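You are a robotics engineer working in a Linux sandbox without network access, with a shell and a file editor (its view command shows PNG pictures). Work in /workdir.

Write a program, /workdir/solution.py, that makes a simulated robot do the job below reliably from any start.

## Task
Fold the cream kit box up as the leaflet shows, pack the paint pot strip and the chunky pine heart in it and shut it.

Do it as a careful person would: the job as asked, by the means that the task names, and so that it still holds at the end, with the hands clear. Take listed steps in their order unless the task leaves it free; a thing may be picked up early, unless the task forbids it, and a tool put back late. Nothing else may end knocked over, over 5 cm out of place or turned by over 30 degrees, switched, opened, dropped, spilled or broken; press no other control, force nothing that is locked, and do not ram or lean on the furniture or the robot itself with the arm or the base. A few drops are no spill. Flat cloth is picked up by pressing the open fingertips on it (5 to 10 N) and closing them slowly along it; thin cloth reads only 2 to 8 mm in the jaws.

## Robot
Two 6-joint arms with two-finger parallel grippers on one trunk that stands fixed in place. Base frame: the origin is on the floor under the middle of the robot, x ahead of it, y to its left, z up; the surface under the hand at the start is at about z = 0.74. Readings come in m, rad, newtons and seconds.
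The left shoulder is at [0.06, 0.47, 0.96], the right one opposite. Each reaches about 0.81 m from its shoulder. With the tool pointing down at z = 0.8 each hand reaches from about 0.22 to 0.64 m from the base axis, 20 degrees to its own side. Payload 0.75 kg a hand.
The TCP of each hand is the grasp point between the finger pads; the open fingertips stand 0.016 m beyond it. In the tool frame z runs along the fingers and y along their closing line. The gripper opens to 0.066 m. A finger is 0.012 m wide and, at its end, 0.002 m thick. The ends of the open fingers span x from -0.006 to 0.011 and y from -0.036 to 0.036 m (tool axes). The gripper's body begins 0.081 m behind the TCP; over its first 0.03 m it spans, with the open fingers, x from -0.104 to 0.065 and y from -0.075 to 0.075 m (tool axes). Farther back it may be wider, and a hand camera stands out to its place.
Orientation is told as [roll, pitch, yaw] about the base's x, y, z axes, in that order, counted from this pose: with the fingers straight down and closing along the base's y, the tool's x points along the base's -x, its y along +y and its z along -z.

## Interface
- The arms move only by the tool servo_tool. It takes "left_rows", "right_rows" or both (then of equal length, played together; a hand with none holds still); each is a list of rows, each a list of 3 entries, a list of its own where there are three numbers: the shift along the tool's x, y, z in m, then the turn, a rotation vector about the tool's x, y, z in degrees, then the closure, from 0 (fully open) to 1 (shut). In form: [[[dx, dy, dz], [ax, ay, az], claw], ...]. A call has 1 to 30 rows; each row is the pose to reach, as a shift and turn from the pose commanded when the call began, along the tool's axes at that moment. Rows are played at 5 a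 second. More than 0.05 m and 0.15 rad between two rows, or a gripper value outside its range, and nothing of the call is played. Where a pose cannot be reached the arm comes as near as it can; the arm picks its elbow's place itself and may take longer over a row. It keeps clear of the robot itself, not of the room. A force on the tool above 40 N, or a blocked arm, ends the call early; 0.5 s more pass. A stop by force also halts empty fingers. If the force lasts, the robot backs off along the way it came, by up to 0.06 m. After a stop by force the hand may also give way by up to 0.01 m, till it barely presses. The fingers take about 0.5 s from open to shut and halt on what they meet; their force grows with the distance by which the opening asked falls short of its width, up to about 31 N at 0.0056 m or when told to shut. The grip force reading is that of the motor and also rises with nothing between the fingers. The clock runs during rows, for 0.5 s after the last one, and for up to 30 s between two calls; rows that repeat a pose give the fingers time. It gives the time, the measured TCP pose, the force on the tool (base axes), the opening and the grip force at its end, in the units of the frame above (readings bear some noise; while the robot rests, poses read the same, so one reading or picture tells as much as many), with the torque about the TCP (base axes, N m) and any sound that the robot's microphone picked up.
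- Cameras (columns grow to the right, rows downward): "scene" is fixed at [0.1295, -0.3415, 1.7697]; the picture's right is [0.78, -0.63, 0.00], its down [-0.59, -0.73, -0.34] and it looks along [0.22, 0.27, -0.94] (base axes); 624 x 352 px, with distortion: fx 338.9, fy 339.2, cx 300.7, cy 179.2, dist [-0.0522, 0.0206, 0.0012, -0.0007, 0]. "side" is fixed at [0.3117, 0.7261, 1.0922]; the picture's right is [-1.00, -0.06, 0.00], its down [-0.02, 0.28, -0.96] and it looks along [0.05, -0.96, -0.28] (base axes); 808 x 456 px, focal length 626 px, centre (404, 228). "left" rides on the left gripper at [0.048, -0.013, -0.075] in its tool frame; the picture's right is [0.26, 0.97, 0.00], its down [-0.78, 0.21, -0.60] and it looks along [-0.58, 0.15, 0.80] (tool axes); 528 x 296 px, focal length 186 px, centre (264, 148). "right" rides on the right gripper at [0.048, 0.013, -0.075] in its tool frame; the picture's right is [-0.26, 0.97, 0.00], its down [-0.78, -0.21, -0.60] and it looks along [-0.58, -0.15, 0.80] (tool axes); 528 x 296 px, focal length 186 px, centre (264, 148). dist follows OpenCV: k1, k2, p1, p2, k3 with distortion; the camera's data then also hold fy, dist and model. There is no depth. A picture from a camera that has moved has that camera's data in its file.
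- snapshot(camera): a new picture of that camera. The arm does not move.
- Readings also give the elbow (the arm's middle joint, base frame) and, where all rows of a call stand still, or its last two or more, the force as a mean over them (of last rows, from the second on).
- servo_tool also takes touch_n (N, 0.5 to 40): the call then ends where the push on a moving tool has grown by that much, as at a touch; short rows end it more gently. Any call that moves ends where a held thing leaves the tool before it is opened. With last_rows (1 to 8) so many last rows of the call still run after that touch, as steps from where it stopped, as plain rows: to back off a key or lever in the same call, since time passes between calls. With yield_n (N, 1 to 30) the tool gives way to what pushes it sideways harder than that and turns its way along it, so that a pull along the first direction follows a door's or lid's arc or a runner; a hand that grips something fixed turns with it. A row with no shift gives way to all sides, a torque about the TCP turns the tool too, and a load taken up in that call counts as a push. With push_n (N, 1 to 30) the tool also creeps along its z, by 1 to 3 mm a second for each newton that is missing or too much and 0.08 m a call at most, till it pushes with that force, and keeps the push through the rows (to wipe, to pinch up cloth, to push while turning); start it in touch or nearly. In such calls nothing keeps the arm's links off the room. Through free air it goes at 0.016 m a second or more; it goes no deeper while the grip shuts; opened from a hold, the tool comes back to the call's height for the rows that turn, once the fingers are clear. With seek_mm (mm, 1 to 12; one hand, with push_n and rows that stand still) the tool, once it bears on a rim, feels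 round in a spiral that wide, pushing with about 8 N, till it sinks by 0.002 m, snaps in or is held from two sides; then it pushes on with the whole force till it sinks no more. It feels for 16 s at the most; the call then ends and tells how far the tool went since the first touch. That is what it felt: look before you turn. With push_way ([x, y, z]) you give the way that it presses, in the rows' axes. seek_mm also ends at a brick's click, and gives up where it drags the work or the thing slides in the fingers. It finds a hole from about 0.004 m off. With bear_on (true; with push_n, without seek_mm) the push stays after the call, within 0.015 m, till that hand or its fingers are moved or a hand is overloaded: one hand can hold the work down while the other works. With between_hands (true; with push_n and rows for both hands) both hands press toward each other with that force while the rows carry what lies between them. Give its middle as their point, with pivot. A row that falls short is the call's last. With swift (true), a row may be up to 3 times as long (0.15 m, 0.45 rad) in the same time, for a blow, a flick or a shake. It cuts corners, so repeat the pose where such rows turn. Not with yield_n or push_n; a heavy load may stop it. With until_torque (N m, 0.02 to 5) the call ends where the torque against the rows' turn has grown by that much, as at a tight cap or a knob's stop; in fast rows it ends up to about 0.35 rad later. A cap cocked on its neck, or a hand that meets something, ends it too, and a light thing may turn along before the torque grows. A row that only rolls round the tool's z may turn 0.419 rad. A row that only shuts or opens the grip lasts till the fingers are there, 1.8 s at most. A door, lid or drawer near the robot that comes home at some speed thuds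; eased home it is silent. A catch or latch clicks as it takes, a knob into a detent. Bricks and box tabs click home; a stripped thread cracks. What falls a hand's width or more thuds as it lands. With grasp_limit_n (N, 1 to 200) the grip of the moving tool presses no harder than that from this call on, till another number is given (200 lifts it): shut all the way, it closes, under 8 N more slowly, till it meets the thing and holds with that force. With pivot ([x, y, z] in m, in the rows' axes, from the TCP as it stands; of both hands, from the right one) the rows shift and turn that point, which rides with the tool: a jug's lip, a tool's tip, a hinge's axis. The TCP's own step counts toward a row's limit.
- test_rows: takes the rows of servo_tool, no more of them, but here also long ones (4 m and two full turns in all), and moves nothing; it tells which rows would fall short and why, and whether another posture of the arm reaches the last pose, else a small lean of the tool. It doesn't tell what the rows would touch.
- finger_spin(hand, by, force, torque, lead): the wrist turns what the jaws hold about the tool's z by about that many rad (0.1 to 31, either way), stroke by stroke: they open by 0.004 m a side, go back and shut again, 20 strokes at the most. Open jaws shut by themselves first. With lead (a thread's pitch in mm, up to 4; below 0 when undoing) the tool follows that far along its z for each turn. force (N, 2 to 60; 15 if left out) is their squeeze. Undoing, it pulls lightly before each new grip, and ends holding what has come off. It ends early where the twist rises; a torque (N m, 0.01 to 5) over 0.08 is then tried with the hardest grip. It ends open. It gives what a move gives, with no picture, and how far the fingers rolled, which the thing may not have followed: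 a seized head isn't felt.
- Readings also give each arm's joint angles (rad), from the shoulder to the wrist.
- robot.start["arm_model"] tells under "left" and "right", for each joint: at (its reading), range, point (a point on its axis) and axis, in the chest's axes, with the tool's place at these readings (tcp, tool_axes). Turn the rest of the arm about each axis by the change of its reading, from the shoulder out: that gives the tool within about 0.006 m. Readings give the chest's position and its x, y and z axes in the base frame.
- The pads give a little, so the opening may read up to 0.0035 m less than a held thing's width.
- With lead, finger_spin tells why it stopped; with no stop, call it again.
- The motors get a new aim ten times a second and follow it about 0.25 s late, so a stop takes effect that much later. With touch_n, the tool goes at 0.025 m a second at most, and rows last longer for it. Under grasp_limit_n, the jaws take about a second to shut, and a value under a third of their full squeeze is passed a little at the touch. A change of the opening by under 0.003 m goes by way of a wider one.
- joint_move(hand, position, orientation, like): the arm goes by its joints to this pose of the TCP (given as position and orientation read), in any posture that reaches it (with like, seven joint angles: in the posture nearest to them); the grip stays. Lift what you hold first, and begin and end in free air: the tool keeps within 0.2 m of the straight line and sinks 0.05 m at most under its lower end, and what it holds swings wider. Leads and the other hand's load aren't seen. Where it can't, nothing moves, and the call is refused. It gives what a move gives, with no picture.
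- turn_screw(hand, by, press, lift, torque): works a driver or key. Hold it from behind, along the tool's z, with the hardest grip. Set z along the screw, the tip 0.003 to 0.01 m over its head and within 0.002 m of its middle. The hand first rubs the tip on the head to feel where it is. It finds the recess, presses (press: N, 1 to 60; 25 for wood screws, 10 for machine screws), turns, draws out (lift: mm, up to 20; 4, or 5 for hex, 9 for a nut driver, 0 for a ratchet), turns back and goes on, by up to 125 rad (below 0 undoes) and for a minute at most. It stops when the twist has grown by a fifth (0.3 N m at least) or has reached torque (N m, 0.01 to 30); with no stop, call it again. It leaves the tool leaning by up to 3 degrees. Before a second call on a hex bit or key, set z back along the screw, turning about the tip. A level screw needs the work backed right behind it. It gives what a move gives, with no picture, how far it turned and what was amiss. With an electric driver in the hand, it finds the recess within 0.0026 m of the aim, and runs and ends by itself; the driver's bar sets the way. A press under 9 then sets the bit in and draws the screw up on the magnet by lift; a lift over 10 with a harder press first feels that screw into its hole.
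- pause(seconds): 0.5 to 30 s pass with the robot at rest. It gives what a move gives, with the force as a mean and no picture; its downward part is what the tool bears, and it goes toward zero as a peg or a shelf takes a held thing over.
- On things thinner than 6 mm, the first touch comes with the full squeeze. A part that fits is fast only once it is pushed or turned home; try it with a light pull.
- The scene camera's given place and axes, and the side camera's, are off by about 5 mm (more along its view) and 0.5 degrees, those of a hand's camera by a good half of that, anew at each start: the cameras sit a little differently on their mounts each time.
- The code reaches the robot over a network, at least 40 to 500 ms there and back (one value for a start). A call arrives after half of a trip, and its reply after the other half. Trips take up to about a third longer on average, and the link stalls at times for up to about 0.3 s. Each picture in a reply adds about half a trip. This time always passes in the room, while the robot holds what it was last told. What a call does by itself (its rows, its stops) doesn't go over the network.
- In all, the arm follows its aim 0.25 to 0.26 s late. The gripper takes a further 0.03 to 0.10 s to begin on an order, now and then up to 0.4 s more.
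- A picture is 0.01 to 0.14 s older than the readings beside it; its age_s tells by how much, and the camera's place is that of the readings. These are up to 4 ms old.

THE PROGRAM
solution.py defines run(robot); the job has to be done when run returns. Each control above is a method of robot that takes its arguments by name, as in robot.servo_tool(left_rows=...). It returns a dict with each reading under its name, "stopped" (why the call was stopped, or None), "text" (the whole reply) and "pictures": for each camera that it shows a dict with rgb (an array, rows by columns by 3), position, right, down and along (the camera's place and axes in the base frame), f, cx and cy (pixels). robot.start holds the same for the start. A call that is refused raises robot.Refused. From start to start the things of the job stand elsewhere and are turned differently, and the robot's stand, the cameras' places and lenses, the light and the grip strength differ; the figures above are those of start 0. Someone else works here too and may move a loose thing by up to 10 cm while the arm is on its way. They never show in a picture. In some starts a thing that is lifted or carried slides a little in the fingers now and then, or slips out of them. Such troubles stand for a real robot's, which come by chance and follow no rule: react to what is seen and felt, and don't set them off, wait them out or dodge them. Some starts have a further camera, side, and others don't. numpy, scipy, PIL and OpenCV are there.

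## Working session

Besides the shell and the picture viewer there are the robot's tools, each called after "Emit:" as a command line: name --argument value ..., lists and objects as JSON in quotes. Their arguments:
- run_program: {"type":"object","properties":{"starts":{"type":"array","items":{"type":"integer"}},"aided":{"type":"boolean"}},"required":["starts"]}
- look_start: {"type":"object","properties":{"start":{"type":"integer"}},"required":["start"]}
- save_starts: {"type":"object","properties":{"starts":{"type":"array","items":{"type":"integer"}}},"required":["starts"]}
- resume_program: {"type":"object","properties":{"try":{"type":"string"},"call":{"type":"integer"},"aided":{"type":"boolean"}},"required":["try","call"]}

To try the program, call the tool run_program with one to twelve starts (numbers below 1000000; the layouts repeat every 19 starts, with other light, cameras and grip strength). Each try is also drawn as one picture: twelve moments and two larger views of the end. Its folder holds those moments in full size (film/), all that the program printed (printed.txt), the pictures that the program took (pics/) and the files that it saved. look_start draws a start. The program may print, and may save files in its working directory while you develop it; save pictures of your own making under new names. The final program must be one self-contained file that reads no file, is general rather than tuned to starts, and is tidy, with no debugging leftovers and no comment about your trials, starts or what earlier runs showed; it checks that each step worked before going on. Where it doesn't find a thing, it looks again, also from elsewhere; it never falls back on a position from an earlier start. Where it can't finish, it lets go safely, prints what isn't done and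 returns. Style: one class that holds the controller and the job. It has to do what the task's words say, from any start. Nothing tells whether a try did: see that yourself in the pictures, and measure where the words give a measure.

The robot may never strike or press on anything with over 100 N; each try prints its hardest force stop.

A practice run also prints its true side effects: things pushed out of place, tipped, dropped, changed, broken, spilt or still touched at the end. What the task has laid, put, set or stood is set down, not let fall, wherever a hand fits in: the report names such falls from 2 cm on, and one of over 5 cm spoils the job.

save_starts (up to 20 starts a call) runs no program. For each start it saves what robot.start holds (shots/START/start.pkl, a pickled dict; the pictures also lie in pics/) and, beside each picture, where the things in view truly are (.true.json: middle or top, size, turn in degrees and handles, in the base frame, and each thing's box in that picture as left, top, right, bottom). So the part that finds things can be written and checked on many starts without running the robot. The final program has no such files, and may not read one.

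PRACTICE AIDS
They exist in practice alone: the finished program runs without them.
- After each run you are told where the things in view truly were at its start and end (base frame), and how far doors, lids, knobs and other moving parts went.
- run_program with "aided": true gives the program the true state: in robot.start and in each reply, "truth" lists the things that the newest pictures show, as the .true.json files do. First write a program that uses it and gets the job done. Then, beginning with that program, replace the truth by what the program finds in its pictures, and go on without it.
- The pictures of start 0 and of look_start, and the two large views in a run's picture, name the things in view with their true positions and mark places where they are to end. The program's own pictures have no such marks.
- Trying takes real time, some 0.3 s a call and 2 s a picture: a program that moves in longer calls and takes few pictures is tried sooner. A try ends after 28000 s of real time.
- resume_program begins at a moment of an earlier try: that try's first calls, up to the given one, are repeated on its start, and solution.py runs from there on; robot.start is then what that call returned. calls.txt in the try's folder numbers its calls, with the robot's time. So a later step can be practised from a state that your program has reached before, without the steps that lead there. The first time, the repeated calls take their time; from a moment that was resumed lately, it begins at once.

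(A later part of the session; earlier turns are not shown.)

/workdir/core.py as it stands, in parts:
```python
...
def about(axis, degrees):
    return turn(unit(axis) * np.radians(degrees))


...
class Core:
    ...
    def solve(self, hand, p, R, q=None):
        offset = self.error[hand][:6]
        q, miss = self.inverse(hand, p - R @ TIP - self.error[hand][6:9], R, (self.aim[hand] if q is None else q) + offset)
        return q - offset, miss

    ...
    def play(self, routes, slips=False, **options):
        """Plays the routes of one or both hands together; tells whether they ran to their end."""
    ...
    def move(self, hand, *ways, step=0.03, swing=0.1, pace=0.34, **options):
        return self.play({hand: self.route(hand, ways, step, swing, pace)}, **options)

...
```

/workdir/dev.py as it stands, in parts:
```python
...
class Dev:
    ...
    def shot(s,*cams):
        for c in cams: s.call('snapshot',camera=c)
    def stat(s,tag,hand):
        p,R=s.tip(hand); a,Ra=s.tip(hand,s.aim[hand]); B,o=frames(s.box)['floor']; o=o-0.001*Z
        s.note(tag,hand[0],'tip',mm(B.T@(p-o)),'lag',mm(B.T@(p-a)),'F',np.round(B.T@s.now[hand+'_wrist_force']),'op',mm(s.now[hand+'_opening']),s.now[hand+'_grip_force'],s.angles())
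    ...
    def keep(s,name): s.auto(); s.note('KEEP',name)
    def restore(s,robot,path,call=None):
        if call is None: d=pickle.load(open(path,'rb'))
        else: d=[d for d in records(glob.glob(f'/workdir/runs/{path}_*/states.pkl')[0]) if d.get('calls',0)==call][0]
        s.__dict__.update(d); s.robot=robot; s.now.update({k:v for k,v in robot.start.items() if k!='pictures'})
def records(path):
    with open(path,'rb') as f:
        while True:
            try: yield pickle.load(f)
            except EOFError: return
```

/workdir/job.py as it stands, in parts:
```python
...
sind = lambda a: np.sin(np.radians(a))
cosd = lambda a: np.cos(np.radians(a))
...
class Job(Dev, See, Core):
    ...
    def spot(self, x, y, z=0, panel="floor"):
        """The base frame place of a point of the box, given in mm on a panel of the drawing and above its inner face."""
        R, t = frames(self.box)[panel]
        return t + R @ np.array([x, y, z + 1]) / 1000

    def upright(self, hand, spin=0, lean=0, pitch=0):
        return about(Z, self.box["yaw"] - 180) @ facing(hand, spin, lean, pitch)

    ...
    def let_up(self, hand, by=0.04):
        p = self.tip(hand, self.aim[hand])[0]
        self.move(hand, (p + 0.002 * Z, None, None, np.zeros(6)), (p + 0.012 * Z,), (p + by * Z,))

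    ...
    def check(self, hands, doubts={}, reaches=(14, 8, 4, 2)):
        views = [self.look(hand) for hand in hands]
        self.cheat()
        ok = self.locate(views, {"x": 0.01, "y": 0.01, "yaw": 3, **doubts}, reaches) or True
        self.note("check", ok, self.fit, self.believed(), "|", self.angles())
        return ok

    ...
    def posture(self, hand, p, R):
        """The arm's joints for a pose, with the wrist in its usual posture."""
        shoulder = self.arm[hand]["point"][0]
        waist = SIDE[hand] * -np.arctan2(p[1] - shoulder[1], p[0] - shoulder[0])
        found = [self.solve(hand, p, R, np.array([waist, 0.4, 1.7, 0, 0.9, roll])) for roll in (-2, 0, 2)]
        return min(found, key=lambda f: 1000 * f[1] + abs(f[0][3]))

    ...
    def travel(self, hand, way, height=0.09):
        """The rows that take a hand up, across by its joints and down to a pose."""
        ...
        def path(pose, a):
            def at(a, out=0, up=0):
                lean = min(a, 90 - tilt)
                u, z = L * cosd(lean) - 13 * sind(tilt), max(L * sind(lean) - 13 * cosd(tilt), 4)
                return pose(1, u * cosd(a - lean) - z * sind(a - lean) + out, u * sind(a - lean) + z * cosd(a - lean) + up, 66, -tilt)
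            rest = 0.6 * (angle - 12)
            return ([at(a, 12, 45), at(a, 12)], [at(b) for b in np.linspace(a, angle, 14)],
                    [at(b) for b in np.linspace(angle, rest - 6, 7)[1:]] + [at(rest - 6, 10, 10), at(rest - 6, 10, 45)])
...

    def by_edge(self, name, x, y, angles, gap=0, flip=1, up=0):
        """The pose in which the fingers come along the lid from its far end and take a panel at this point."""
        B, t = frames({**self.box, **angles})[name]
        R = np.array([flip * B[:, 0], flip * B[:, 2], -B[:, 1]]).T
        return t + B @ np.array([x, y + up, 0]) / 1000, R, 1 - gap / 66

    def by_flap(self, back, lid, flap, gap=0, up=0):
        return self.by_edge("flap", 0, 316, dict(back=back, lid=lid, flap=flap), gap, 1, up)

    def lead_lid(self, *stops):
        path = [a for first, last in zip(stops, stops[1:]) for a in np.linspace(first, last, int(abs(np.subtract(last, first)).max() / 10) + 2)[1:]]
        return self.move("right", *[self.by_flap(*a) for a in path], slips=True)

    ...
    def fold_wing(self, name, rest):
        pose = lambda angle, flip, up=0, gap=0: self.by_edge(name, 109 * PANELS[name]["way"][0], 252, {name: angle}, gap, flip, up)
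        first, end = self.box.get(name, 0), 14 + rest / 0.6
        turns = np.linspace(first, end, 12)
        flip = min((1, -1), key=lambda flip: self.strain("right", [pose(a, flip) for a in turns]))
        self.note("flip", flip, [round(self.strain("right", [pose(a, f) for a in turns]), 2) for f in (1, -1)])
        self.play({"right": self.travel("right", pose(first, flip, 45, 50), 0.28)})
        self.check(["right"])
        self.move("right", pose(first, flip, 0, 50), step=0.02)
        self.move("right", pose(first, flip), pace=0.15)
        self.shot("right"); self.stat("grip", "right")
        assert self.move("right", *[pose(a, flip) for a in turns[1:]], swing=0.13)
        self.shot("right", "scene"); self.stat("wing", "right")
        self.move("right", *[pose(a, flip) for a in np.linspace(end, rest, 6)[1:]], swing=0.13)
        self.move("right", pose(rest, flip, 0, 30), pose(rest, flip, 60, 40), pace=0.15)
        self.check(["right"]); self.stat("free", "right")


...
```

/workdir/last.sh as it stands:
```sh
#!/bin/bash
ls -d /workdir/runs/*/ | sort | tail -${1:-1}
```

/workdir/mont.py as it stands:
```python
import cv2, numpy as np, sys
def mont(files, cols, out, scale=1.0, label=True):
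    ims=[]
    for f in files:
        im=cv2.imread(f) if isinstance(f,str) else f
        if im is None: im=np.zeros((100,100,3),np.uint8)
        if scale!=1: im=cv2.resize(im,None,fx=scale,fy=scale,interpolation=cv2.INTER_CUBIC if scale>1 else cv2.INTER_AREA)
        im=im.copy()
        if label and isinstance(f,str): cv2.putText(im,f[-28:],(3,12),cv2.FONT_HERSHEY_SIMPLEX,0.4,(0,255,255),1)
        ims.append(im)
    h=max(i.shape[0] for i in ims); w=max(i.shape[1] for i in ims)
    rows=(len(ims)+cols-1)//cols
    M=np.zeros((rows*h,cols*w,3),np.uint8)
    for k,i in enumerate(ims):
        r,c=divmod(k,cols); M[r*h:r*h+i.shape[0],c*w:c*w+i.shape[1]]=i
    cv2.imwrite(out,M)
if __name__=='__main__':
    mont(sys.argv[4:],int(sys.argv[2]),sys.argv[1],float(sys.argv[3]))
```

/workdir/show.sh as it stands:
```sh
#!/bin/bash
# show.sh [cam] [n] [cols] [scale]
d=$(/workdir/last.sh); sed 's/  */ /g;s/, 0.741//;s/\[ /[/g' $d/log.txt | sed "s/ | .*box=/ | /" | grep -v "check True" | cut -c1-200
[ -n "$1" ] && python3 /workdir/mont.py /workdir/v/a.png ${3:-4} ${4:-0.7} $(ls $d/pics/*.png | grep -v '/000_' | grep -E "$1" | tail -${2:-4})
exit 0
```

View /workdir/v/a.png

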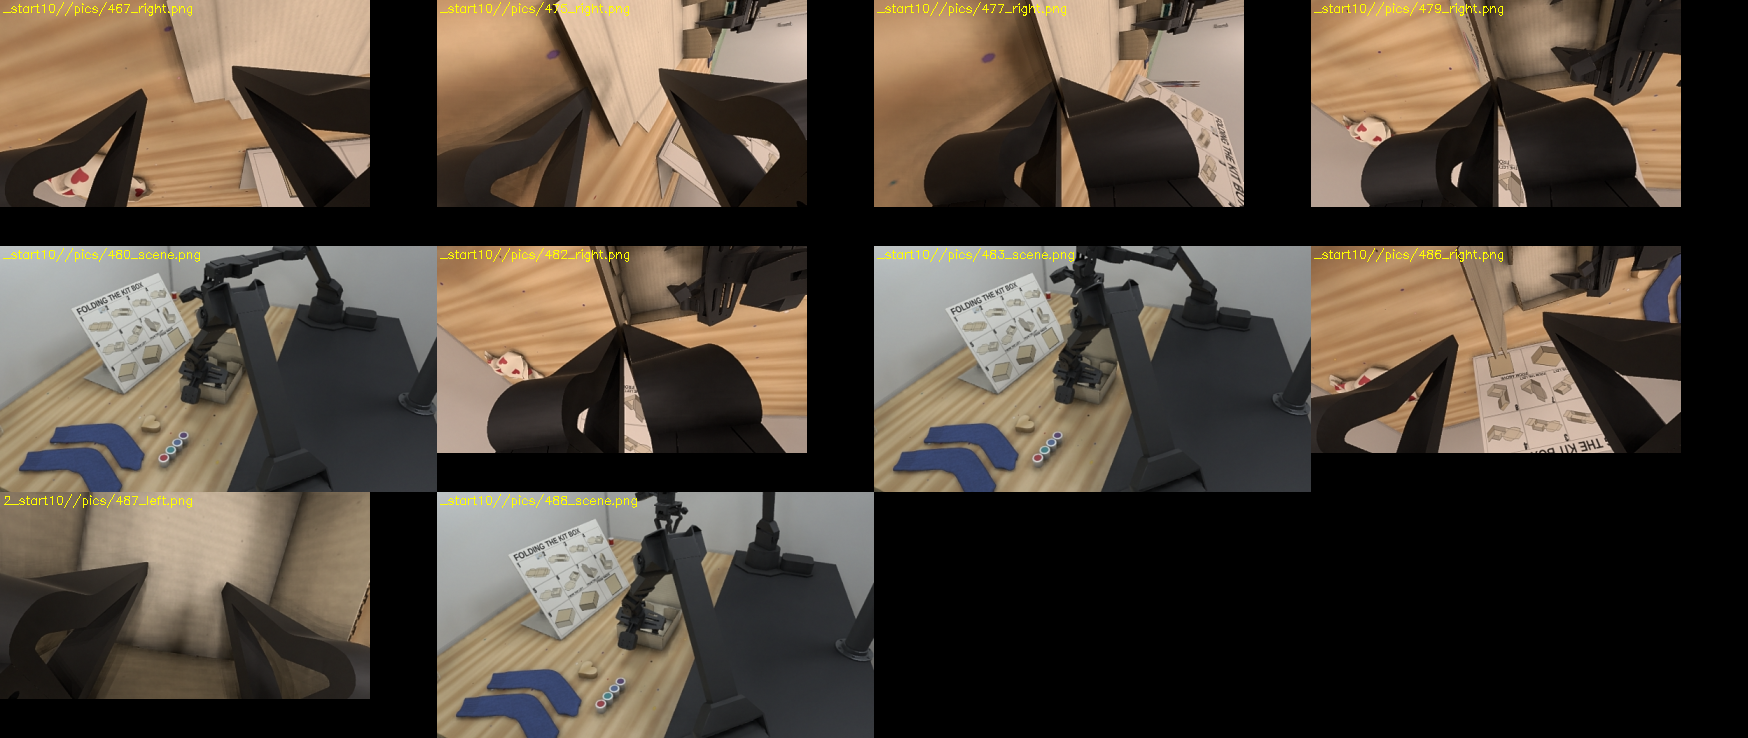

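```bash
cd /workdir; grep -o "ridge=[0-9]* inner=[0-9]*" runs/061_start10/log.txt | uniq -c
cat > t.py <<'E'
from job import *
j=Job.__new__(Job); d=[d for d in records('runs/062_start10/states.pkl')][-1]; j.__dict__.update(d)
print(np.degrees(j.arm['right']['range']).round())
def test(ways):
    q,m=j.posture('right',*ways[0][:2]); out=[(q,m)]
    for w in ways[1:]:
        q,m=j.solve('right',*w[:2],q); out.append((q,m))
    Q=np.degrees([q for q,m in out]); return f"{1000*max(m for q,m in out):.0f}", Q.min(0).round(), Q.max(0).round()
for x,y in((.35,0),(.35,-.04),(.33,-.04)):
  j.box.update(x=x,y=y,yaw=180)
  for back,lid in ((33,46),(25,35),(20,25)):
    j.box.update(back=back,lid=lid)
    for name in('left wing','right wing'):
      for flip in(1,-1):
        r=test([j.by_edge(name,109*PANELS[name]['way'][0],252,{name:0},0,flip,45)]+[j.by_edge(name,109*PANELS[name]['way'][0],252,{name:a},0,flip) for a in np.linspace(0,148,12)])
        if y==-.04 and x==.35 or r[0]!='0': print(x,y,back,lid,name,flip,*r)
j.box.update(x=.35,y=-.04)
for a in((0,120,-20),(0,120,-35),(88,20,-8),(88,15,-25),(88,25,-35),(0,0,110),(0,0,130),(0,0,145)): print(a,*test([j.by_flap(*a)]))
E
timeout 300 python3 t.py
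```

```text
    104 ridge=90 inner=89
     53 ridge=90 inner=90
[[-175.  175.]
 [-104.   70.]
 [   2.  178.]
 [-175.  175.]
 [-105.  126.]
 [-175.  175.]]
0.35 0 33 46 left wing -1 406 [  35.   22.   75.    9.   63. -169.] [  42.   31.   90.   10.   74. -143.]
0.35 0 33 46 right wing 1 70 [ 50.  -1. 105.   8.  51.  57.] [ 58.  12. 118.   9.  59. 178.]
0.35 0 25 35 left wing -1 519 [  21.   15.   97.   34.   47. -169.] [  30.   24.  110.   38.   59. -169.]
0.35 0 20 25 left wing 1 11 [  10.   17.  104.   56.   49. -169.] [ 20.  28. 120.  65.  59. -19.]
0.35 0 20 25 right wing -1 414 [ 22. -10. 136.  72.  39. 137.] [ 33.   7. 152.  88.  45. 178.]
0.35 -0.04 33 46 left wing 1 0 [  30.   17.   80.   10.   60. -109.] [39. 27. 97. 11. 73. 32.]
0.35 -0.04 33 46 left wing -1 422 [  30.   18.   82.   10.   61. -169.] [  38.   26.   97.   11.   72. -148.]
0.35 -0.04 33 46 right wing 1 53 [ 46.  -7. 112.   8.  50.  52.] [ 54.   7. 125.  10.  59. 178.]
0.35 -0.04 33 46 right wing -1 0 [  46.   -8.  111.    8.   50. -127.] [ 55.   8. 125.  10.  59.  14.]
0.35 -0.04 25 35 left wing 1 0 [  16.   12.   99.   34.   49. -144.] [ 26.  22. 115.  39.  61.   3.]
0.35 -0.04 25 35 left wing -1 17 [ 16.  12. 100.  34.  49.  36.] [ 25.  22. 114.  39.  60. 178.]
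0.35 -0.04 25 35 right wing 1 0 [ 31. -17. 131.  38.  37.   5.] [ 39.   0. 144.  45.  46. 153.]
0.35 -0.04 25 35 right wing -1 17 [  31.  -18.  129.   37.   36. -169.] [ 40.   1. 144.  45.  46. -26.]
0.35 -0.04 20 25 left wing 1 24 [   4.   15.  106.   54.   52. -169.] [ 14.  27. 123.  63.  63. -23.]
0.35 -0.04 20 25 left wing -1 0 [  4.  16. 108.  54.  53.   4.] [ 14.  26. 122.  63.  62. 157.]
0.35 -0.04 20 25 right wing 1 0 [ 10. -11. 140.  65.  44. -45.] [ 23.   5. 153.  80.  52. 113.]
0.35 -0.04 20 25 right wing -1 402 [ 10. -12. 139.  65.  44. 134.] [ 24.   5. 155.  80.  52. 178.]
0.33 -0.04 33 46 left wing -1 417 [  32.   15.   87.   10.   59. -169.] [  40.   23.  101.   11.   70. -147.]
0.33 -0.04 33 46 right wing 1 62 [ 49.  -9. 115.   8.  50.  55.] [ 57.   5. 127.   9.  59. 178.]
0.33 -0.04 25 35 left wing -1 15 [ 17.  10. 105.  35.  47.  36.] [ 26.  19. 118.  39.  59. 178.]
0.33 -0.04 25 35 right wing -1 7 [  33.  -22.  133.   37.   34. -169.] [ 43.  -2. 147.  45.  45. -25.]
0.33 -0.04 20 25 left wing 1 30 [   5.   12.  111.   55.   51. -169.] [ 15.  24. 127.  65.  61. -24.]
0.33 -0.04 20 25 right wing -1 398 [ 11. -15. 143.  65.  42. 133.] [ 26.   2. 158.  83.  52. 178.]
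(0, 120, -20) 0 [55. 33. 68. -5. 88. 60.] [55. 33. 68. -5. 88. 60.]
(0, 120, -35) 0 [50. 23. 85.  4. 70. 54.] [50. 23. 85.  4. 70. 54.]
(88, 20, -8) 0 [ 56.  37.  50.  -5. 103.  60.] [ 56.  37.  50.  -5. 103.  60.]
(88, 15, -25) 0 [48. 17. 82.  9. 74. 51.] [48. 17. 82.  9. 74. 51.]
(88, 25, -35) 0 [51. 21. 77.  8. 74. 53.] [51. 21. 77.  8. 74. 53.]
(0, 0, 110) 0 [ 38.  25. 116. -19.  55.  56.] [ 38.  25. 116. -19.  55.  56.]
(0, 0, 130) 0 [ 46.  38. 103. -28.  74.  67.] [ 46.  38. 103. -28.  74.  67.]
(0, 0, 145) 0 [ 50.  48.  92. -32.  89.  70.] [ 50.  48.  92. -32.  89.  70.]
```

```bash
cd /workdir; python3 - <<'E'
s=open('job.py').read()
s=s.replace('''

POSES =''','''
    def fold_flap(self, rest):
        now = [self.box.get(name, 0) for name in ("back", "lid", "flap")]
        self.play({"right": self.travel("right", self.by_flap(*now, 50, 40), 0.28)})
        self.check(["right"])
        self.move("right", self.by_flap(*now, 50), step=0.02)
        self.move("right", self.by_flap(*now), pace=0.15)
        self.shot("right"); self.stat("grip", "right")
        self.lead_lid(now, (0, 20, 60), (0, 4, 10 + rest / 0.6))
        self.shot("right", "scene"); self.stat("flap", "right")
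        self.lead_lid((0, 4, 10 + rest / 0.6), (10, 45, rest - 10))
        self.shot("right", "scene"); self.stat("up", "right")
        self.move("right", self.by_flap(10, 45, rest - 10, 30), self.by_flap(10, 45, rest - 10, 40, 40), pace=0.15, slips=True)
        self.check(["right"]); self.shot("scene"); self.stat("free", "right")


POSES =''')
open('job.py','w').write(s)
E
cat > solution.py <<'E'
import sys; sys.path.insert(0,'/workdir')
from job import *
def run(robot):
    j=Job.__new__(Job); j.restore(robot,'062',424)
    j.fold_wing('left wing',80)
    j.fold_wing('right wing',80)
    j.keep('wings')
E
```

```text
(no output)
```

Emit:
resume_program --try "062_start10" --call 424 --aided true

```text
start 10: the program ran to its end; ended at 859 s after 22 calls; force stops 0; side effects: kit box is still touched; picture: runs/063_start10/film.png
truly, at the start (base frame, m): cream kit box middle [0.382, -0.011, 0.741], turned -172.0 degrees; paint pot strip middle [0.355, 0.302, 0.752], turned -99.0 degrees; cream kit box inside top [0.382, -0.012, 0.742], turned -172.0 degrees; chunky pine heart middle [0.459, 0.251, 0.75], turned 147.0 degrees; cream kit box right side middle [0.28, -0.025, 0.741], turned to -0.0 degrees (shut 90.0, open 0.0); cream kit box back wall middle [0.396, -0.117, 0.741], turned to -0.0 degrees (shut 90.0, open 0.0); cream kit box right back ear middle [0.295, -0.13, 0.741], turned to 0.0 degrees (shut 90.0, open 0.0); cream kit box front wall middle [0.367, 0.095, 0.741], turned to -0.0 degrees (shut 90.0, open 0.0); cream kit box inner wall middle [0.359, 0.152, 0.741], turned to -0.0 degrees (shut 90.0, open 0.0); cream kit box right front ear middle [0.266, 0.081, 0.741], turned to -0.0 degrees (shut 90.0, open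 0.0); cream kit box left side middle [0.484, 0.003, 0.741], turned to -0.0 degrees (shut 90.0, open 0.0); cream kit box wall top middle [0.363, 0.124, 0.741], turned to -0.0 degrees (shut 90.0, open 0.0); cream kit box left back ear middle [0.498, -0.102, 0.741], turned to 0.0 degrees (shut 90.0, open 0.0); cream kit box left front ear middle [0.469, 0.109, 0.741], turned to -0.0 degrees (shut 90.0, open 0.0); cream kit box lid middle [0.41, -0.218, 0.741], turned to 0.0 degrees (shut 90.0, open 0.0); blue sock middle [0.549, 0.345, 0.744], its own corners (two of the hem, then the upper outer ends) [[0.408, 0.382, 0.745], [0.541, 0.279, 0.745], [0.701, 0.352, 0.746], [0.674, 0.402, 0.747]], the middle of its top edge [0.521, 0.35, 0.741], 100% lying open
truly, at the end (base frame, m): cream kit box middle [0.37, -0.002, 0.741], turned 178.0 degrees; paint pot strip middle [0.355, 0.302, 0.752], turned -99.0 degrees; cream kit box inside top [0.37, -0.003, 0.742], turned 178.0 degrees; chunky pine heart middle [0.459, 0.251, 0.75], turned 147.0 degrees; cream kit box inner wall middle [0.372, 0.073, 0.769], turned to 99.1 degrees (shut 90.0, open 0.0); cream kit box front wall middle [0.373, 0.079, 0.768], turned to 89.6 degrees (shut 90.0, open 0.0); cream kit box wall top middle [0.372, 0.076, 0.794], turned to 80.1 degrees (shut 90.0, open 0.0); cream kit box right side middle [0.293, 0.001, 0.768], turned to 88.7 degrees (shut 90.0, open 0.0); cream kit box left side middle [0.446, -0.005, 0.768], turned to 88.7 degrees (shut 90.0, open 0.0); cream kit box lid flap middle [0.363, -0.18, 0.936], turned to -4.6 degrees (shut 90.0, open 0.0); cream kit box right back ear middle [0.318, -0.081, 0.768], turned to 84.0 degrees (shut 90.0, open 0.0); cream kit box left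 back ear middle [0.415, -0.084, 0.768], turned to 84.0 degrees (shut 90.0, open 0.0); cream kit box right lid wing middle [0.288, -0.128, 0.852], turned to 77.2 degrees (shut 90.0, open 0.0); cream kit box back wall middle [0.366, -0.105, 0.755], turned to 32.9 degrees (shut 90.0, open 0.0); cream kit box lid middle [0.364, -0.149, 0.843], turned to 39.8 degrees (shut 90.0, open 0.0); cream kit box left lid wing middle [0.442, -0.134, 0.852], turned to 77.3 degrees (shut 90.0, open 0.0)
truly, parts that move: cream kit box right side turns from 90 (shut) to 0 (open) degrees: -0 at the start, -0 to 89.4 on the way, 88.7 at the end; cream kit box back wall turns from 90 (shut) to 0 (open) degrees: -0 at the start, -0 to 75.4 on the way, 32.9 at the end; cream kit box right back ear turns from 90 (shut) to 0 (open) degrees: 0 at the start, 0 to 88.5 on the way, 84 at the end; cream kit box front wall turns from 90 (shut) to 0 (open) degrees: -0 at the start, -0 to 89.6 on the way, 89.6 at the end; cream kit box inner wall turns from 90 (shut) to 0 (open) degrees: -0 at the start, -0 to 99.1 on the way, 99.1 at the end; cream kit box right front ear turns from 90 (shut) to 0 (open) degrees: -0 at the start, -0 to 89.9 on the way, 89.9 at the end; cream kit box left side turns from 90 (shut) to 0 (open) degrees: -0 at the start, -0 to 89.4 on the way, 88.7 at the end; cream kit box wall top turns from 90 (shut) to 0 (open) degrees: -0 at the start, -0 to 90.5 on the way, 80.1 at the end
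```

```bash
cd /workdir; ./show.sh "right|scene|left" 12 4 0.7 | head -30
```

```text
[424 817] flip 1 [np.float64(0.31), np.float64(1972.34)]
[429 825] grip r tip [-108.4 146.7 142.6] lag [0.6 0.2 -4.1] F [-1. 0. 1.] op 1.5 33.4 Rs=89 Ls=89 Rb=84 Lb=84 front=90 ridge=80 inner=99 back=33 lid=46 box=370,-2,178
[432 830] wing r tip [-40.4 127.5 146.7] lag [0.4 0.5 -3.7] F [-4. -5. -1.] op 1.6 32.8 Rs=89 Ls=89 Lf=90 Rb=84 Lb=84 front=90 ridge=80 inner=99 back=32 lid=45 Lw=144 flap=-25 box=370,-2,178
[435 837] free r tip [-79.7 121.9 210.8] lag [0.4 -0.3 -1.6] F [-0. -0. -2.] op 39.7 0.1 Rs=89 Ls=89 Lf=90 Rb=84 Lb=84 front=90 ridge=80 inner=99 back=33 lid=44 Lw=77 flap=-4 box=370,-2,178
[435 837] flip -1 [np.float64(84.03), np.float64(0.46)]
[440 847] grip r tip [110.9 151.2 139.5] lag [1.9 0.7 -6.3] F [-0. -1. 0.] op 1.3 33.2 Rs=89 Ls=89 Rf=90 Rb=84 Lb=84 front=90 ridge=80 inner=99 back=33 lid=44 flap=-4 box=370,-2,178
[443 853] wing r tip [40.3 132.3 144.7] lag [-0.5 1.2 -5.5] F [-3. -4. -0.] op 1.5 33.0 Rs=89 Ls=89 Rf=90 Rb=84 Lb=84 front=90 ridge=80 inner=99 lid=41 Rw=145 Lw=77 flap=-24 box=370,-2,178
[446 859] free r tip [77.7 128.7 211.2] lag [-0.7 0.4 -1.1] F [-0. 0. -2.] op 39.9 0.0 Rs=89 Ls=89 Rf=90 Rb=84 Lb=84 front=90 ridge=80 inner=99 back=33 lid=40 Rw=77 flap=-5 box=370,-2,178
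[446 859] KEEP wings
```

```bash
cd /workdir
cat > solution.py <<'E'
import sys; sys.path.insert(0,'/workdir')
from job import *
def run(robot):
    j=Job.__new__(Job); j.restore(robot,'063',446)
    j.fold_flap(72)
    j.keep('flap')
E
```

```text
(no output)
```

Emit:
resume_program --try "063_start10" --call 446 --aided true

```text
start 10: the program ran to its end; ended at 883 s after 14 calls; force stops 0; side effects: kit box is still touched; picture: runs/064_start10/film.png
truly, at the start (base frame, m): cream kit box middle [0.382, -0.011, 0.741], turned -172.0 degrees; paint pot strip middle [0.355, 0.302, 0.752], turned -99.0 degrees; cream kit box inside top [0.382, -0.012, 0.742], turned -172.0 degrees; chunky pine heart middle [0.459, 0.251, 0.75], turned 147.0 degrees; cream kit box right side middle [0.28, -0.025, 0.741], turned to -0.0 degrees (shut 90.0, open 0.0); cream kit box back wall middle [0.396, -0.117, 0.741], turned to -0.0 degrees (shut 90.0, open 0.0); cream kit box right back ear middle [0.295, -0.13, 0.741], turned to 0.0 degrees (shut 90.0, open 0.0); cream kit box front wall middle [0.367, 0.095, 0.741], turned to -0.0 degrees (shut 90.0, open 0.0); cream kit box inner wall middle [0.359, 0.152, 0.741], turned to -0.0 degrees (shut 90.0, open 0.0); cream kit box right front ear middle [0.266, 0.081, 0.741], turned to -0.0 degrees (shut 90.0, open 0.0); cream kit box left side middle [0.484, 0.003, 0.741], turned to -0.0 degrees (shut 90.0, open 0.0); cream kit box wall top middle [0.363, 0.124, 0.741], turned to -0.0 degrees (shut 90.0, open 0.0); cream kit box left back ear middle [0.498, -0.102, 0.741], turned to 0.0 degrees (shut 90.0, open 0.0); cream kit box left front ear middle [0.469, 0.109, 0.741], turned to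 -0.0 degrees (shut 90.0, open 0.0); cream kit box lid middle [0.41, -0.218, 0.741], turned to 0.0 degrees (shut 90.0, open 0.0); blue sock middle [0.549, 0.345, 0.744], its own corners (two of the hem, then the upper outer ends) [[0.408, 0.382, 0.745], [0.541, 0.279, 0.745], [0.701, 0.352, 0.746], [0.674, 0.402, 0.747]], the middle of its top edge [0.521, 0.35, 0.741], 100% lying open
truly, at the end (base frame, m): cream kit box middle [0.37, -0.002, 0.741], turned 178.0 degrees; paint pot strip middle [0.355, 0.302, 0.752], turned -99.0 degrees; cream kit box inside top [0.37, -0.003, 0.742], turned 178.0 degrees; chunky pine heart middle [0.459, 0.251, 0.75], turned 147.0 degrees; cream kit box inner wall middle [0.372, 0.073, 0.769], turned to 99.1 degrees (shut 90.0, open 0.0); cream kit box front wall middle [0.373, 0.079, 0.768], turned to 89.6 degrees (shut 90.0, open 0.0); cream kit box wall top middle [0.372, 0.076, 0.794], turned to 80.0 degrees (shut 90.0, open 0.0); cream kit box right side middle [0.293, 0.001, 0.768], turned to 88.7 degrees (shut 90.0, open 0.0); cream kit box left side middle [0.446, -0.004, 0.768], turned to 88.7 degrees (shut 90.0, open 0.0); cream kit box lid flap middle [0.361, -0.245, 0.868], turned to 67.6 degrees (shut 90.0, open 0.0); cream kit box right back ear middle [0.318, -0.082, 0.768], turned to 81.5 degrees (shut 90.0, open 0.0); cream kit box left back ear middle [0.415, -0.085, 0.768], turned to 81.8 degrees (shut 90.0, open 0.0); cream kit box back wall middle [0.366, -0.108, 0.746], turned to 10.1 degrees (shut 90.0, open 0.0); cream kit box lid middle [0.363, -0.193, 0.799], turned to 29.3 degrees (shut 90.0, open 0.0); cream kit box left lid wing middle [0.44, -0.186, 0.817], turned to 77.3 degrees (shut 90.0, open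 0.0); cream kit box right lid wing middle [0.287, -0.18, 0.817], turned to 77.1 degrees (shut 90.0, open 0.0)
truly, parts that move: cream kit box right side turns from 90 (shut) to 0 (open) degrees: -0 at the start, -0 to 88.7 on the way, 88.7 at the end; cream kit box back wall turns from 90 (shut) to 0 (open) degrees: -0 at the start, -0 to 36.2 on the way, 10.1 at the end; cream kit box right back ear turns from 90 (shut) to 0 (open) degrees: 0 at the start, 0 to 84.6 on the way, 81.5 at the end; cream kit box front wall turns from 90 (shut) to 0 (open) degrees: -0 at the start, -0 to 89.6 on the way, 89.6 at the end; cream kit box inner wall turns from 90 (shut) to 0 (open) degrees: -0 at the start, -0 to 99.1 on the way, 99.1 at the end; cream kit box right front ear turns from 90 (shut) to 0 (open) degrees: -0 at the start, -0 to 89.9 on the way, 89.9 at the end; cream kit box left side turns from 90 (shut) to 0 (open) degrees: -0 at the start, -0 to 88.7 on the way, 88.7 at the end; cream kit box wall top turns from 90 (shut) to 0 (open) degrees: -0 at the start, -0 to 80.1 on the way, 80 at the end
```

```bash
cd /workdir; ./show.sh "right|scene|left" 8 4 0.7 | head -30
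```

```text
[451 870] grip r tip [1.1 180.8 199.6] lag [1.1 -0.6 -3.8] F [0. 0. 1.] op 1.2 33.0 Rs=89 Ls=89 Rb=84 Lb=84 front=90 ridge=80 inner=99 back=32 lid=40 Rw=77 Lw=77 flap=-4 box=370,-2,178
[454 876] flap r tip [1.4 266.4 32.1] lag [1.4 1.3 -1. ] F [5. 6. 2.] op 1.2 33.6 Rs=89 Ls=89 Rb=82 Lb=82 front=90 ridge=80 inner=99 lid=4 Rw=77 Lw=77 flap=130 box=370,-2,178
[457 879] up r tip [0.7 207. 159.5] lag [0.7 0.5 -2.6] F [0. 1. -1.] op 1.2 32.7 Rs=89 Ls=89 Rb=82 Lb=82 front=90 ridge=80 inner=99 back=10 lid=45 Rw=77 Lw=77 flap=62 box=370,-2,178
[460 882] free r tip [0.8 186.5 196.6] lag [-0.3 -1.2 -1.2] F [3. 4. -1.] op 40.0 0.0 Rs=89 Ls=89 Rb=82 Lb=82 front=90 ridge=80 inner=99 back=10 lid=29 Rw=77 Lw=77 flap=68 box=370,-2,178
[460 882] KEEP flap
```

View /workdir/v/a.png

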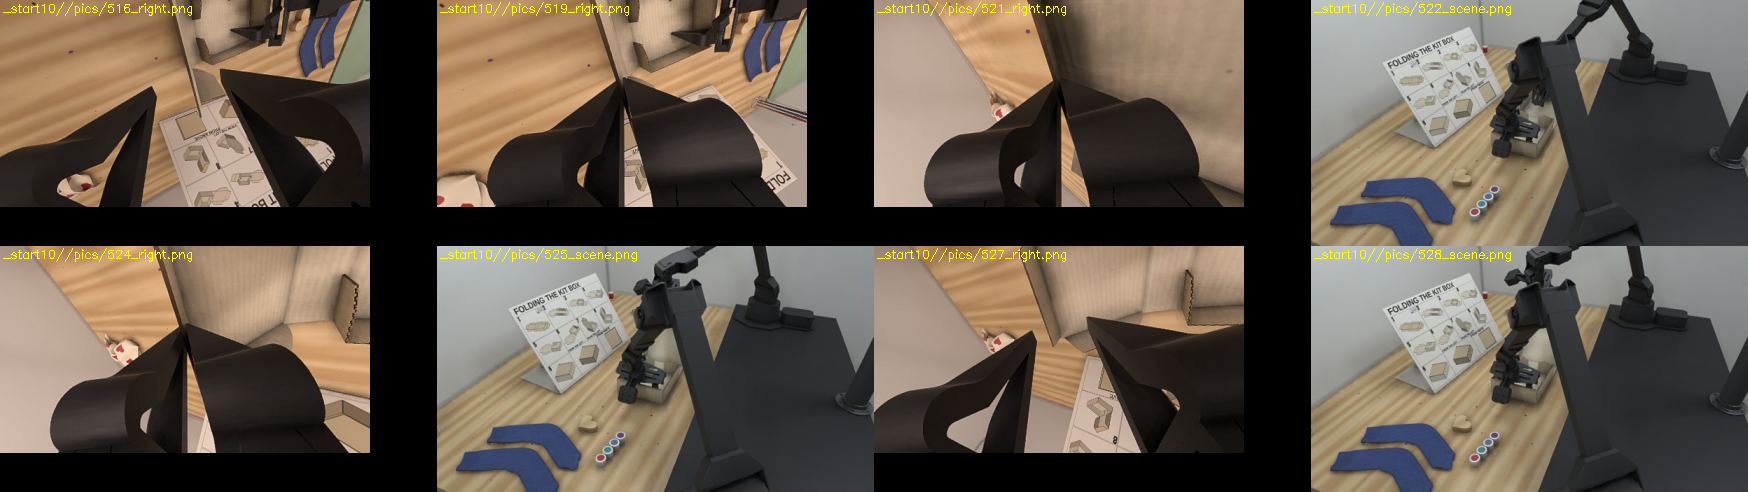

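```bash
cd /workdir; python3 - <<'E'
s=open('job.py').read()
s=s.replace('''    def by_edge(self, name, x, y, angles, gap=0, flip=1, up=0):''','''    def by_edge(self, name, x, y, angles, gap=0, flip=1, up=0, slant=0):''')
s=s.replace('''        R = np.array([flip * B[:, 0], flip * B[:, 2], -B[:, 1]]).T
        return t + B @ np.array([x, y + up, 0]) / 1000, R, 1 - gap / 66''','''        R = about(B[:, 2], -slant) @ np.array([flip * B[:, 0], flip * B[:, 2], -B[:, 1]]).T
        return t + B @ np.array([x, y, 0]) / 1000 - R[:, 2] * up / 1000, R, 1 - gap / 66''')
s=s.replace('''        pose = lambda angle, flip, up=0, gap=0: self.by_edge(name, 109 * PANELS[name]["way"][0], 252, {name: angle}, gap, flip, up)
        first, end = self.box.get(name, 0), 14 + rest / 0.6
''','''        sign, lid = PANELS[name]["way"][0], self.box["lid"]
        first, end = self.box.get(name, 0), 18 + rest / 0.6
        pose = lambda angle, flip, up=0, gap=0: self.by_edge(name, 107 * sign, 254, {name: angle, "lid": lid - 10 * sind(angle - first)}, gap, flip, up, 20 * sign)
''')
s=s.replace('''

POSES =''','''
    def close_lid(self):
        R = self.upright("right", 0, 58)
        self.play({"left": self.travel("left", (self.spot(0, -100, 35), self.upright("left", 0, 45), 1), 0.11),
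                   "right": self.travel("right", (self.spot(0, 300, 80), R, 1), 0.2)})
        self.move("left", (self.spot(0, -85, 35),))
        for y, z in ((200, 72), (150, 60), (115, 52), (95, 47), (83, 44)):
            assert self.move("right", (self.spot(0, y, z),), step=0.02)
            self.shot("right", "left"); self.stat("push", "right")
        self.keep("pushed")

    def tuck(self):
        def pose(y, z, lean):
            return self.spot(0, y + 33 * cosd(lean), z + 33 * sind(lean)), self.upright("left", 0, lean), 0
        self.move("left", (self.spot(0, -125, 50),), pose(-125, 170, 20))
        self.check(["left"])
        for way in ((-105, 150, 20), (-100, 110, 20), (-98, 70, 22), (-80, 66, 22), (-64, 62, 22), (-64, 60, 16), (-68, 60, 8), (-95, 60, 4), (-100, 50, 3)):
            assert self.move("left", pose(*way), step=0.012)
            self.shot("left"); self.stat(f"tuck {way}", "left")
        self.move("left", pose(-100, 120, 3))
        self.shot("left"); self.stat("off", "left")
        self.move("right", (self.spot(0, 130, 60),), (self.spot(0, 150, 150),))
        self.shot("left", "right", "scene"); self.stat("off", "right")


POSES =''')
open('job.py','w').write(s)
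E
cat > solution.py <<'E'
import sys; sys.path.insert(0,'/workdir')
from job import *
def run(robot):
    j=Job.__new__(Job); j.restore(robot,'062',424)
    j.fold_wing('left wing',88)
    j.fold_wing('right wing',88)
    j.fold_flap(70)
    j.let_up('left',0.09)
    j.keep('creased')
    j.close_lid()
E
```

```text
(no output)
```

Emit:
resume_program --try "062_start10" --call 424 --aided true

```text
start 10: the program ran to its end; ended at 919 s after 58 calls; force stops 0; side effects: kit box front is still touched; kit box lid is still touched; picture: runs/065_start10/film.png
truly, at the start (base frame, m): cream kit box middle [0.382, -0.011, 0.741], turned -172.0 degrees; paint pot strip middle [0.355, 0.302, 0.752], turned -99.0 degrees; cream kit box inside top [0.382, -0.012, 0.742], turned -172.0 degrees; chunky pine heart middle [0.459, 0.251, 0.75], turned 147.0 degrees; cream kit box right side middle [0.28, -0.025, 0.741], turned to -0.0 degrees (shut 90.0, open 0.0); cream kit box back wall middle [0.396, -0.117, 0.741], turned to -0.0 degrees (shut 90.0, open 0.0); cream kit box right back ear middle [0.295, -0.13, 0.741], turned to 0.0 degrees (shut 90.0, open 0.0); cream kit box front wall middle [0.367, 0.095, 0.741], turned to -0.0 degrees (shut 90.0, open 0.0); cream kit box inner wall middle [0.359, 0.152, 0.741], turned to -0.0 degrees (shut 90.0, open 0.0); cream kit box right front ear middle [0.266, 0.081, 0.741], turned to -0.0 degrees (shut 90.0, open 0.0); cream kit box left side middle [0.484, 0.003, 0.741], turned to -0.0 degrees (shut 90.0, open 0.0); cream kit box wall top middle [0.363, 0.124, 0.741], turned to -0.0 degrees (shut 90.0, open 0.0); cream kit box left back ear middle [0.498, -0.102, 0.741], turned to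 0.0 degrees (shut 90.0, open 0.0); cream kit box left front ear middle [0.469, 0.109, 0.741], turned to -0.0 degrees (shut 90.0, open 0.0); cream kit box lid middle [0.41, -0.218, 0.741], turned to 0.0 degrees (shut 90.0, open 0.0); blue sock middle [0.549, 0.345, 0.744], its own corners (two of the hem, then the upper outer ends) [[0.408, 0.382, 0.745], [0.541, 0.279, 0.745], [0.701, 0.352, 0.746], [0.674, 0.402, 0.747]], the middle of its top edge [0.521, 0.35, 0.741], 100% lying open
truly, at the end (base frame, m): cream kit box middle [0.387, 0.017, 0.741], turned 180.0 degrees; paint pot strip middle [0.355, 0.302, 0.752], turned -99.0 degrees; cream kit box inside top [0.387, 0.016, 0.742], turned 180.0 degrees; chunky pine heart middle [0.459, 0.251, 0.75], turned 147.0 degrees; cream kit box wall top middle [0.387, 0.094, 0.794], turned to 79.9 degrees (shut 90.0, open 0.0); cream kit box front wall middle [0.387, 0.097, 0.768], turned to 90.5 degrees (shut 90.0, open 0.0); cream kit box inner wall middle [0.387, 0.091, 0.769], turned to 99.2 degrees (shut 90.0, open 0.0); cream kit box lid middle [0.386, -0.089, 0.834], turned to 84.8 degrees (shut 90.0, open 0.0); cream kit box back wall middle [0.386, -0.088, 0.751], turned to 22.7 degrees (shut 90.0, open 0.0); cream kit box left back ear middle [0.435, -0.065, 0.768], turned to 81.8 degrees (shut 90.0, open 0.0); cream kit box right back ear middle [0.338, -0.062, 0.768], turned to 87.5 degrees (shut 90.0, open 0.0); cream kit box right lid wing middle [0.313, -0.068, 0.831], turned to 85.8 degrees (shut 90.0, open 0.0); cream kit box left lid wing middle [0.479, -0.088, 0.838], turned to 0.2 degrees (shut 90.0, open 0.0); cream kit box left side middle [0.464, 0.017, 0.768], turned to 88.7 degrees (shut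 90.0, open 0.0); cream kit box right side middle [0.31, 0.017, 0.768], turned to 88.7 degrees (shut 90.0, open 0.0); cream kit box lid flap middle [0.387, -0.044, 0.909], turned to 66.2 degrees (shut 90.0, open 0.0)
truly, parts that move: cream kit box right side turns from 90 (shut) to 0 (open) degrees: -0 at the start, -0 to 88.7 on the way, 88.7 at the end; cream kit box back wall turns from 90 (shut) to 0 (open) degrees: -0 at the start, -0 to 33.4 on the way, 22.7 at the end; cream kit box right back ear turns from 90 (shut) to 0 (open) degrees: 0 at the start, 0 to 87.5 on the way, 87.5 at the end; cream kit box front wall turns from 90 (shut) to 0 (open) degrees: -0 at the start, -0 to 90.5 on the way, 90.5 at the end; cream kit box inner wall turns from 90 (shut) to 0 (open) degrees: -0 at the start, -0 to 99.2 on the way, 99.2 at the end; cream kit box right front ear turns from 90 (shut) to 0 (open) degrees: -0 at the start, -0 to 89.9 on the way, 89.9 at the end; cream kit box left side turns from 90 (shut) to 0 (open) degrees: -0 at the start, -0 to 88.7 on the way, 88.7 at the end; cream kit box wall top turns from 90 (shut) to 0 (open) degrees: -0 at the start, -0 to 80.1 on the way, 79.9 at the end
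```

```bash
cd /workdir; ./show.sh "right|scene|left" 8 4 0.7 | sed 's/Rs=89 Ls=89//;s/front=90 ridge=80 inner=99//' | head -40
```

```text
[424 817] flip 1 [np.float64(0.38), np.float64(2062.08)]
[426 821] short right [0.481 -0.16 0.901] 0.028 [29. 69. 3. 26. 127. 49.]
[427 823] short right [0.468 -0.144 0.916] 0.0094 [29. 69. 3. 29. 127. 55.]
[429 826] grip r tip [-93.3 134.9 178.2] lag [0. -1. -3.3] F [-3. -1. 1.] op 0.0 23.7  Lf=90 Rb=84 Lb=84  back=33 lid=46 box=370,-2,178
[429 826] short right [0.469 -0.144 0.914] 0.009 [30. 69. 3. 27. 127. 50.]
[433 836] wing r tip [-139.2 194.5 228.9] lag [1.8 -3.4 -2.9] F [3. 5. -0.] op 0.0 24.3  Rb=84 Lb=84  back=32 lid=46 box=370,-2,178
[433 836] short right [0.503 -0.2 0.964] 0.0205 [47. 69. 3. -53. 127. -168.]
[435 845] short right [0.45 -0.13 0.899] 0.0161 [40. 69. 3. 4. 127. -37.]
[437 847] free r tip [-79.4 123.7 149.8] lag [1.4 0.3 -10.1] F [1. -0. -2.] op 39.8 0.0  Lf=90 Rb=82 Lb=82  back=24 lid=53 box=370,-2,178
[437 847] flip -1 [np.float64(112.24), np.float64(0.38)]
[437 847] short right [0.452 -0.128 0.93 ] 0.0073 [40. 66. 3. 3. 127. -37.]
[442 858] grip r tip [107.4 158.5 135.3] lag [0.4 1.5 -4.3] F [-0. -1. 1.] op 1.3 32.7  Rf=90 Rb=82 Lb=82  back=24 lid=52 box=370,-2,178
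[446 867] wing r tip [41. 154.2 137.7] lag [2.8 0.4 -3. ] F [1. 1. 2.] op 2.5 32.5  Rf=90 Rb=82 Lb=82  back=25 lid=46 Rw=154 flap=-20 box=370,-2,178
[449 874] free r tip [74.9 146.8 207. ] lag [-1. 0. 0.3] F [-0. -1. -3.] op 39.8 0.0  Rb=82 Lb=82  back=27 lid=40 Rw=86 flap=2 box=370,-2,178
[454 884] grip r tip [0.4 198.8 188. ] lag [0.4 -0.8 -4.8] F [-1. 0. 2.] op 1.3 33.2  Rb=82 Lb=82  back=26 lid=40 Rw=86 flap=2 box=370,-2,178
[457 889] flap r tip [1.2 267.6 33. ] lag [1.2 1.2 -1.3] F [4. 5. 2.] op 1.3 32.5  Rb=82 Lb=82  lid=4 Rw=86 flap=127 box=370,-2,178
[460 892] up r tip [0.1 208.9 160.4] lag [0.1 1.4 -2.1] F [-1. 0. 0.] op 1.3 33.2  Rb=82 Lb=82  back=12 lid=42 Rw=86 flap=60 box=370,-2,178
[463 896] free r tip [1.4 190. 196.8] lag [-0.4 -0.6 -2. ] F [3. 4. -0.] op 39.7 0.2  Rb=82 Lb=82  back=12 lid=29 Rw=86 flap=66 box=370,-2,178
[464 899] KEEP creased
[470 910] push r tip [0.7 199.8 71.3] lag [0.7 -0.2 -2.7] F [2. 1. 3.] op 0.2 25.4  Rb=82 Lb=82  back=14 lid=32 Rw=86 flap=66 box=370,-2,178
[473 913] push r tip [0.7 151.9 60.3] lag [0.7 1.9 -1.7] F [2. 2. 2.] op 0.2 25.9  Rb=81 Lb=82  back=17 lid=43 Rw=86 flap=66 box=370,4,178
[476 915] push r tip [-0.5 117.8 53.2] lag [-0.5 2.8 -0.8] F [2. 3. 2.] op 0.2 25.5  Rb=82 Lb=82  back=24 lid=77 Rw=86 flap=66 box=370,3,178
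[479 917] push r tip [-10.4 105.9 51.4] lag [-10.4 10.9 2.4] F [5. 14. 12.] op 0.2 25.8  Rb=84 Lb=82  back=24 lid=84 Rw=86 flap=66 box=379,11,179
[482 918] push r tip [-20.1 100.4 50.6] lag [-20.1 17.4 4.6] F [8. 19. 18.] op 0.2 25.4  Rb=87 Lb=82  back=23 lid=85 Rw=86 flap=66 box=387,17,180
[482 918] KEEP pushed
```

```bash
cd /workdir
cat > t.py <<'E'
from job import *
j=Job.__new__(Job); d=[d for d in records('runs/062_start10/states.pkl')][-1]; j.__dict__.update(d)
def test(ways):
    q,m=j.posture('right',*ways[0][:2]); out=[(q,m)]
    for w in ways[1:]:
        q,m=j.solve('right',*w[:2],q); out.append((q,m))
    Q=np.degrees([q for q,m in out]); return 1000*max(m for q,m in out), Q.min(0).round(), Q.max(0).round()
for x,y in((.35,0),(.35,-.05),(.33,-.05),(.35,-.09)):
  j.box.update(x=x,y=y,yaw=180)
  for back,lid in ((35,48),(28,38),(20,28)):
    j.box.update(back=back,lid=lid); out=[]
    for name in('left wing','right wing'):
      s=PANELS[name]['way'][0]
      r=min([test([j.by_edge(name,107*s,254,{name:0},0,flip,45,20*s)]+[j.by_edge(name,107*s,254,{name:a,'lid':lid-10*sind(a)},0,flip,0,20*s) for a in np.linspace(0,165,12)]) for flip in(1,-1)],key=lambda r:r[0])
      out.append(f"{r[0]:.0f} el{r[1][2]:.0f}..{r[2][2]:.0f} p{r[1][4]:.0f}..{r[2][4]:.0f} r{r[1][5]:.0f}..{r[2][5]:.0f}")
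    print(x,y,back,lid,' | '.join(out))
E
timeout 300 python3 t.py
```

```text
0.35 0 35 48 0 el26..101 p50..114 r-98..40 | 0 el87..121 p47..82 r-90..28
0.35 0 28 38 0 el63..120 p26..92 r-118..19 | 0 el106..142 p20..67 r-92..4
0.35 0 20 28 0 el81..133 p24..85 r-28..174 | 0 el119..163 p-60..-8 r-90..151
0.35 -0.05 35 48 0 el47..110 p46..106 r-102..33 | 0 el96..130 p45..79 r-93..22
0.35 -0.05 28 38 0 el70..126 p25..92 r-132..13 | 0 el112..149 p19..68 r-105..-2
0.35 -0.05 20 28 0 el83..137 p30..87 r-32..170 | 0 el124..167 p19..66 r-74..146
0.33 -0.05 35 48 0 el56..113 p46..102 r-99..32 | 0 el100..132 p46..77 r-88..24
0.33 -0.05 28 38 0 el77..130 p24..89 r-129..12 | 0 el117..151 p20..66 r-96..-1
0.33 -0.05 20 28 0 el89..141 p29..85 r-34..168 | 0 el129..170 p16..64 r-77..145
0.35 -0.09 35 48 0 el56..116 p44..103 r-107..28 | 0 el103..137 p43..78 r-96..18
0.35 -0.09 28 38 0 el73..131 p26..92 r-145..9 | 0 el116..155 p19..69 r-121..-7
0.35 -0.09 20 28 0 el84..139 p34..90 r-34..166 | 0 el126..169 p27..69 r-67..142
```

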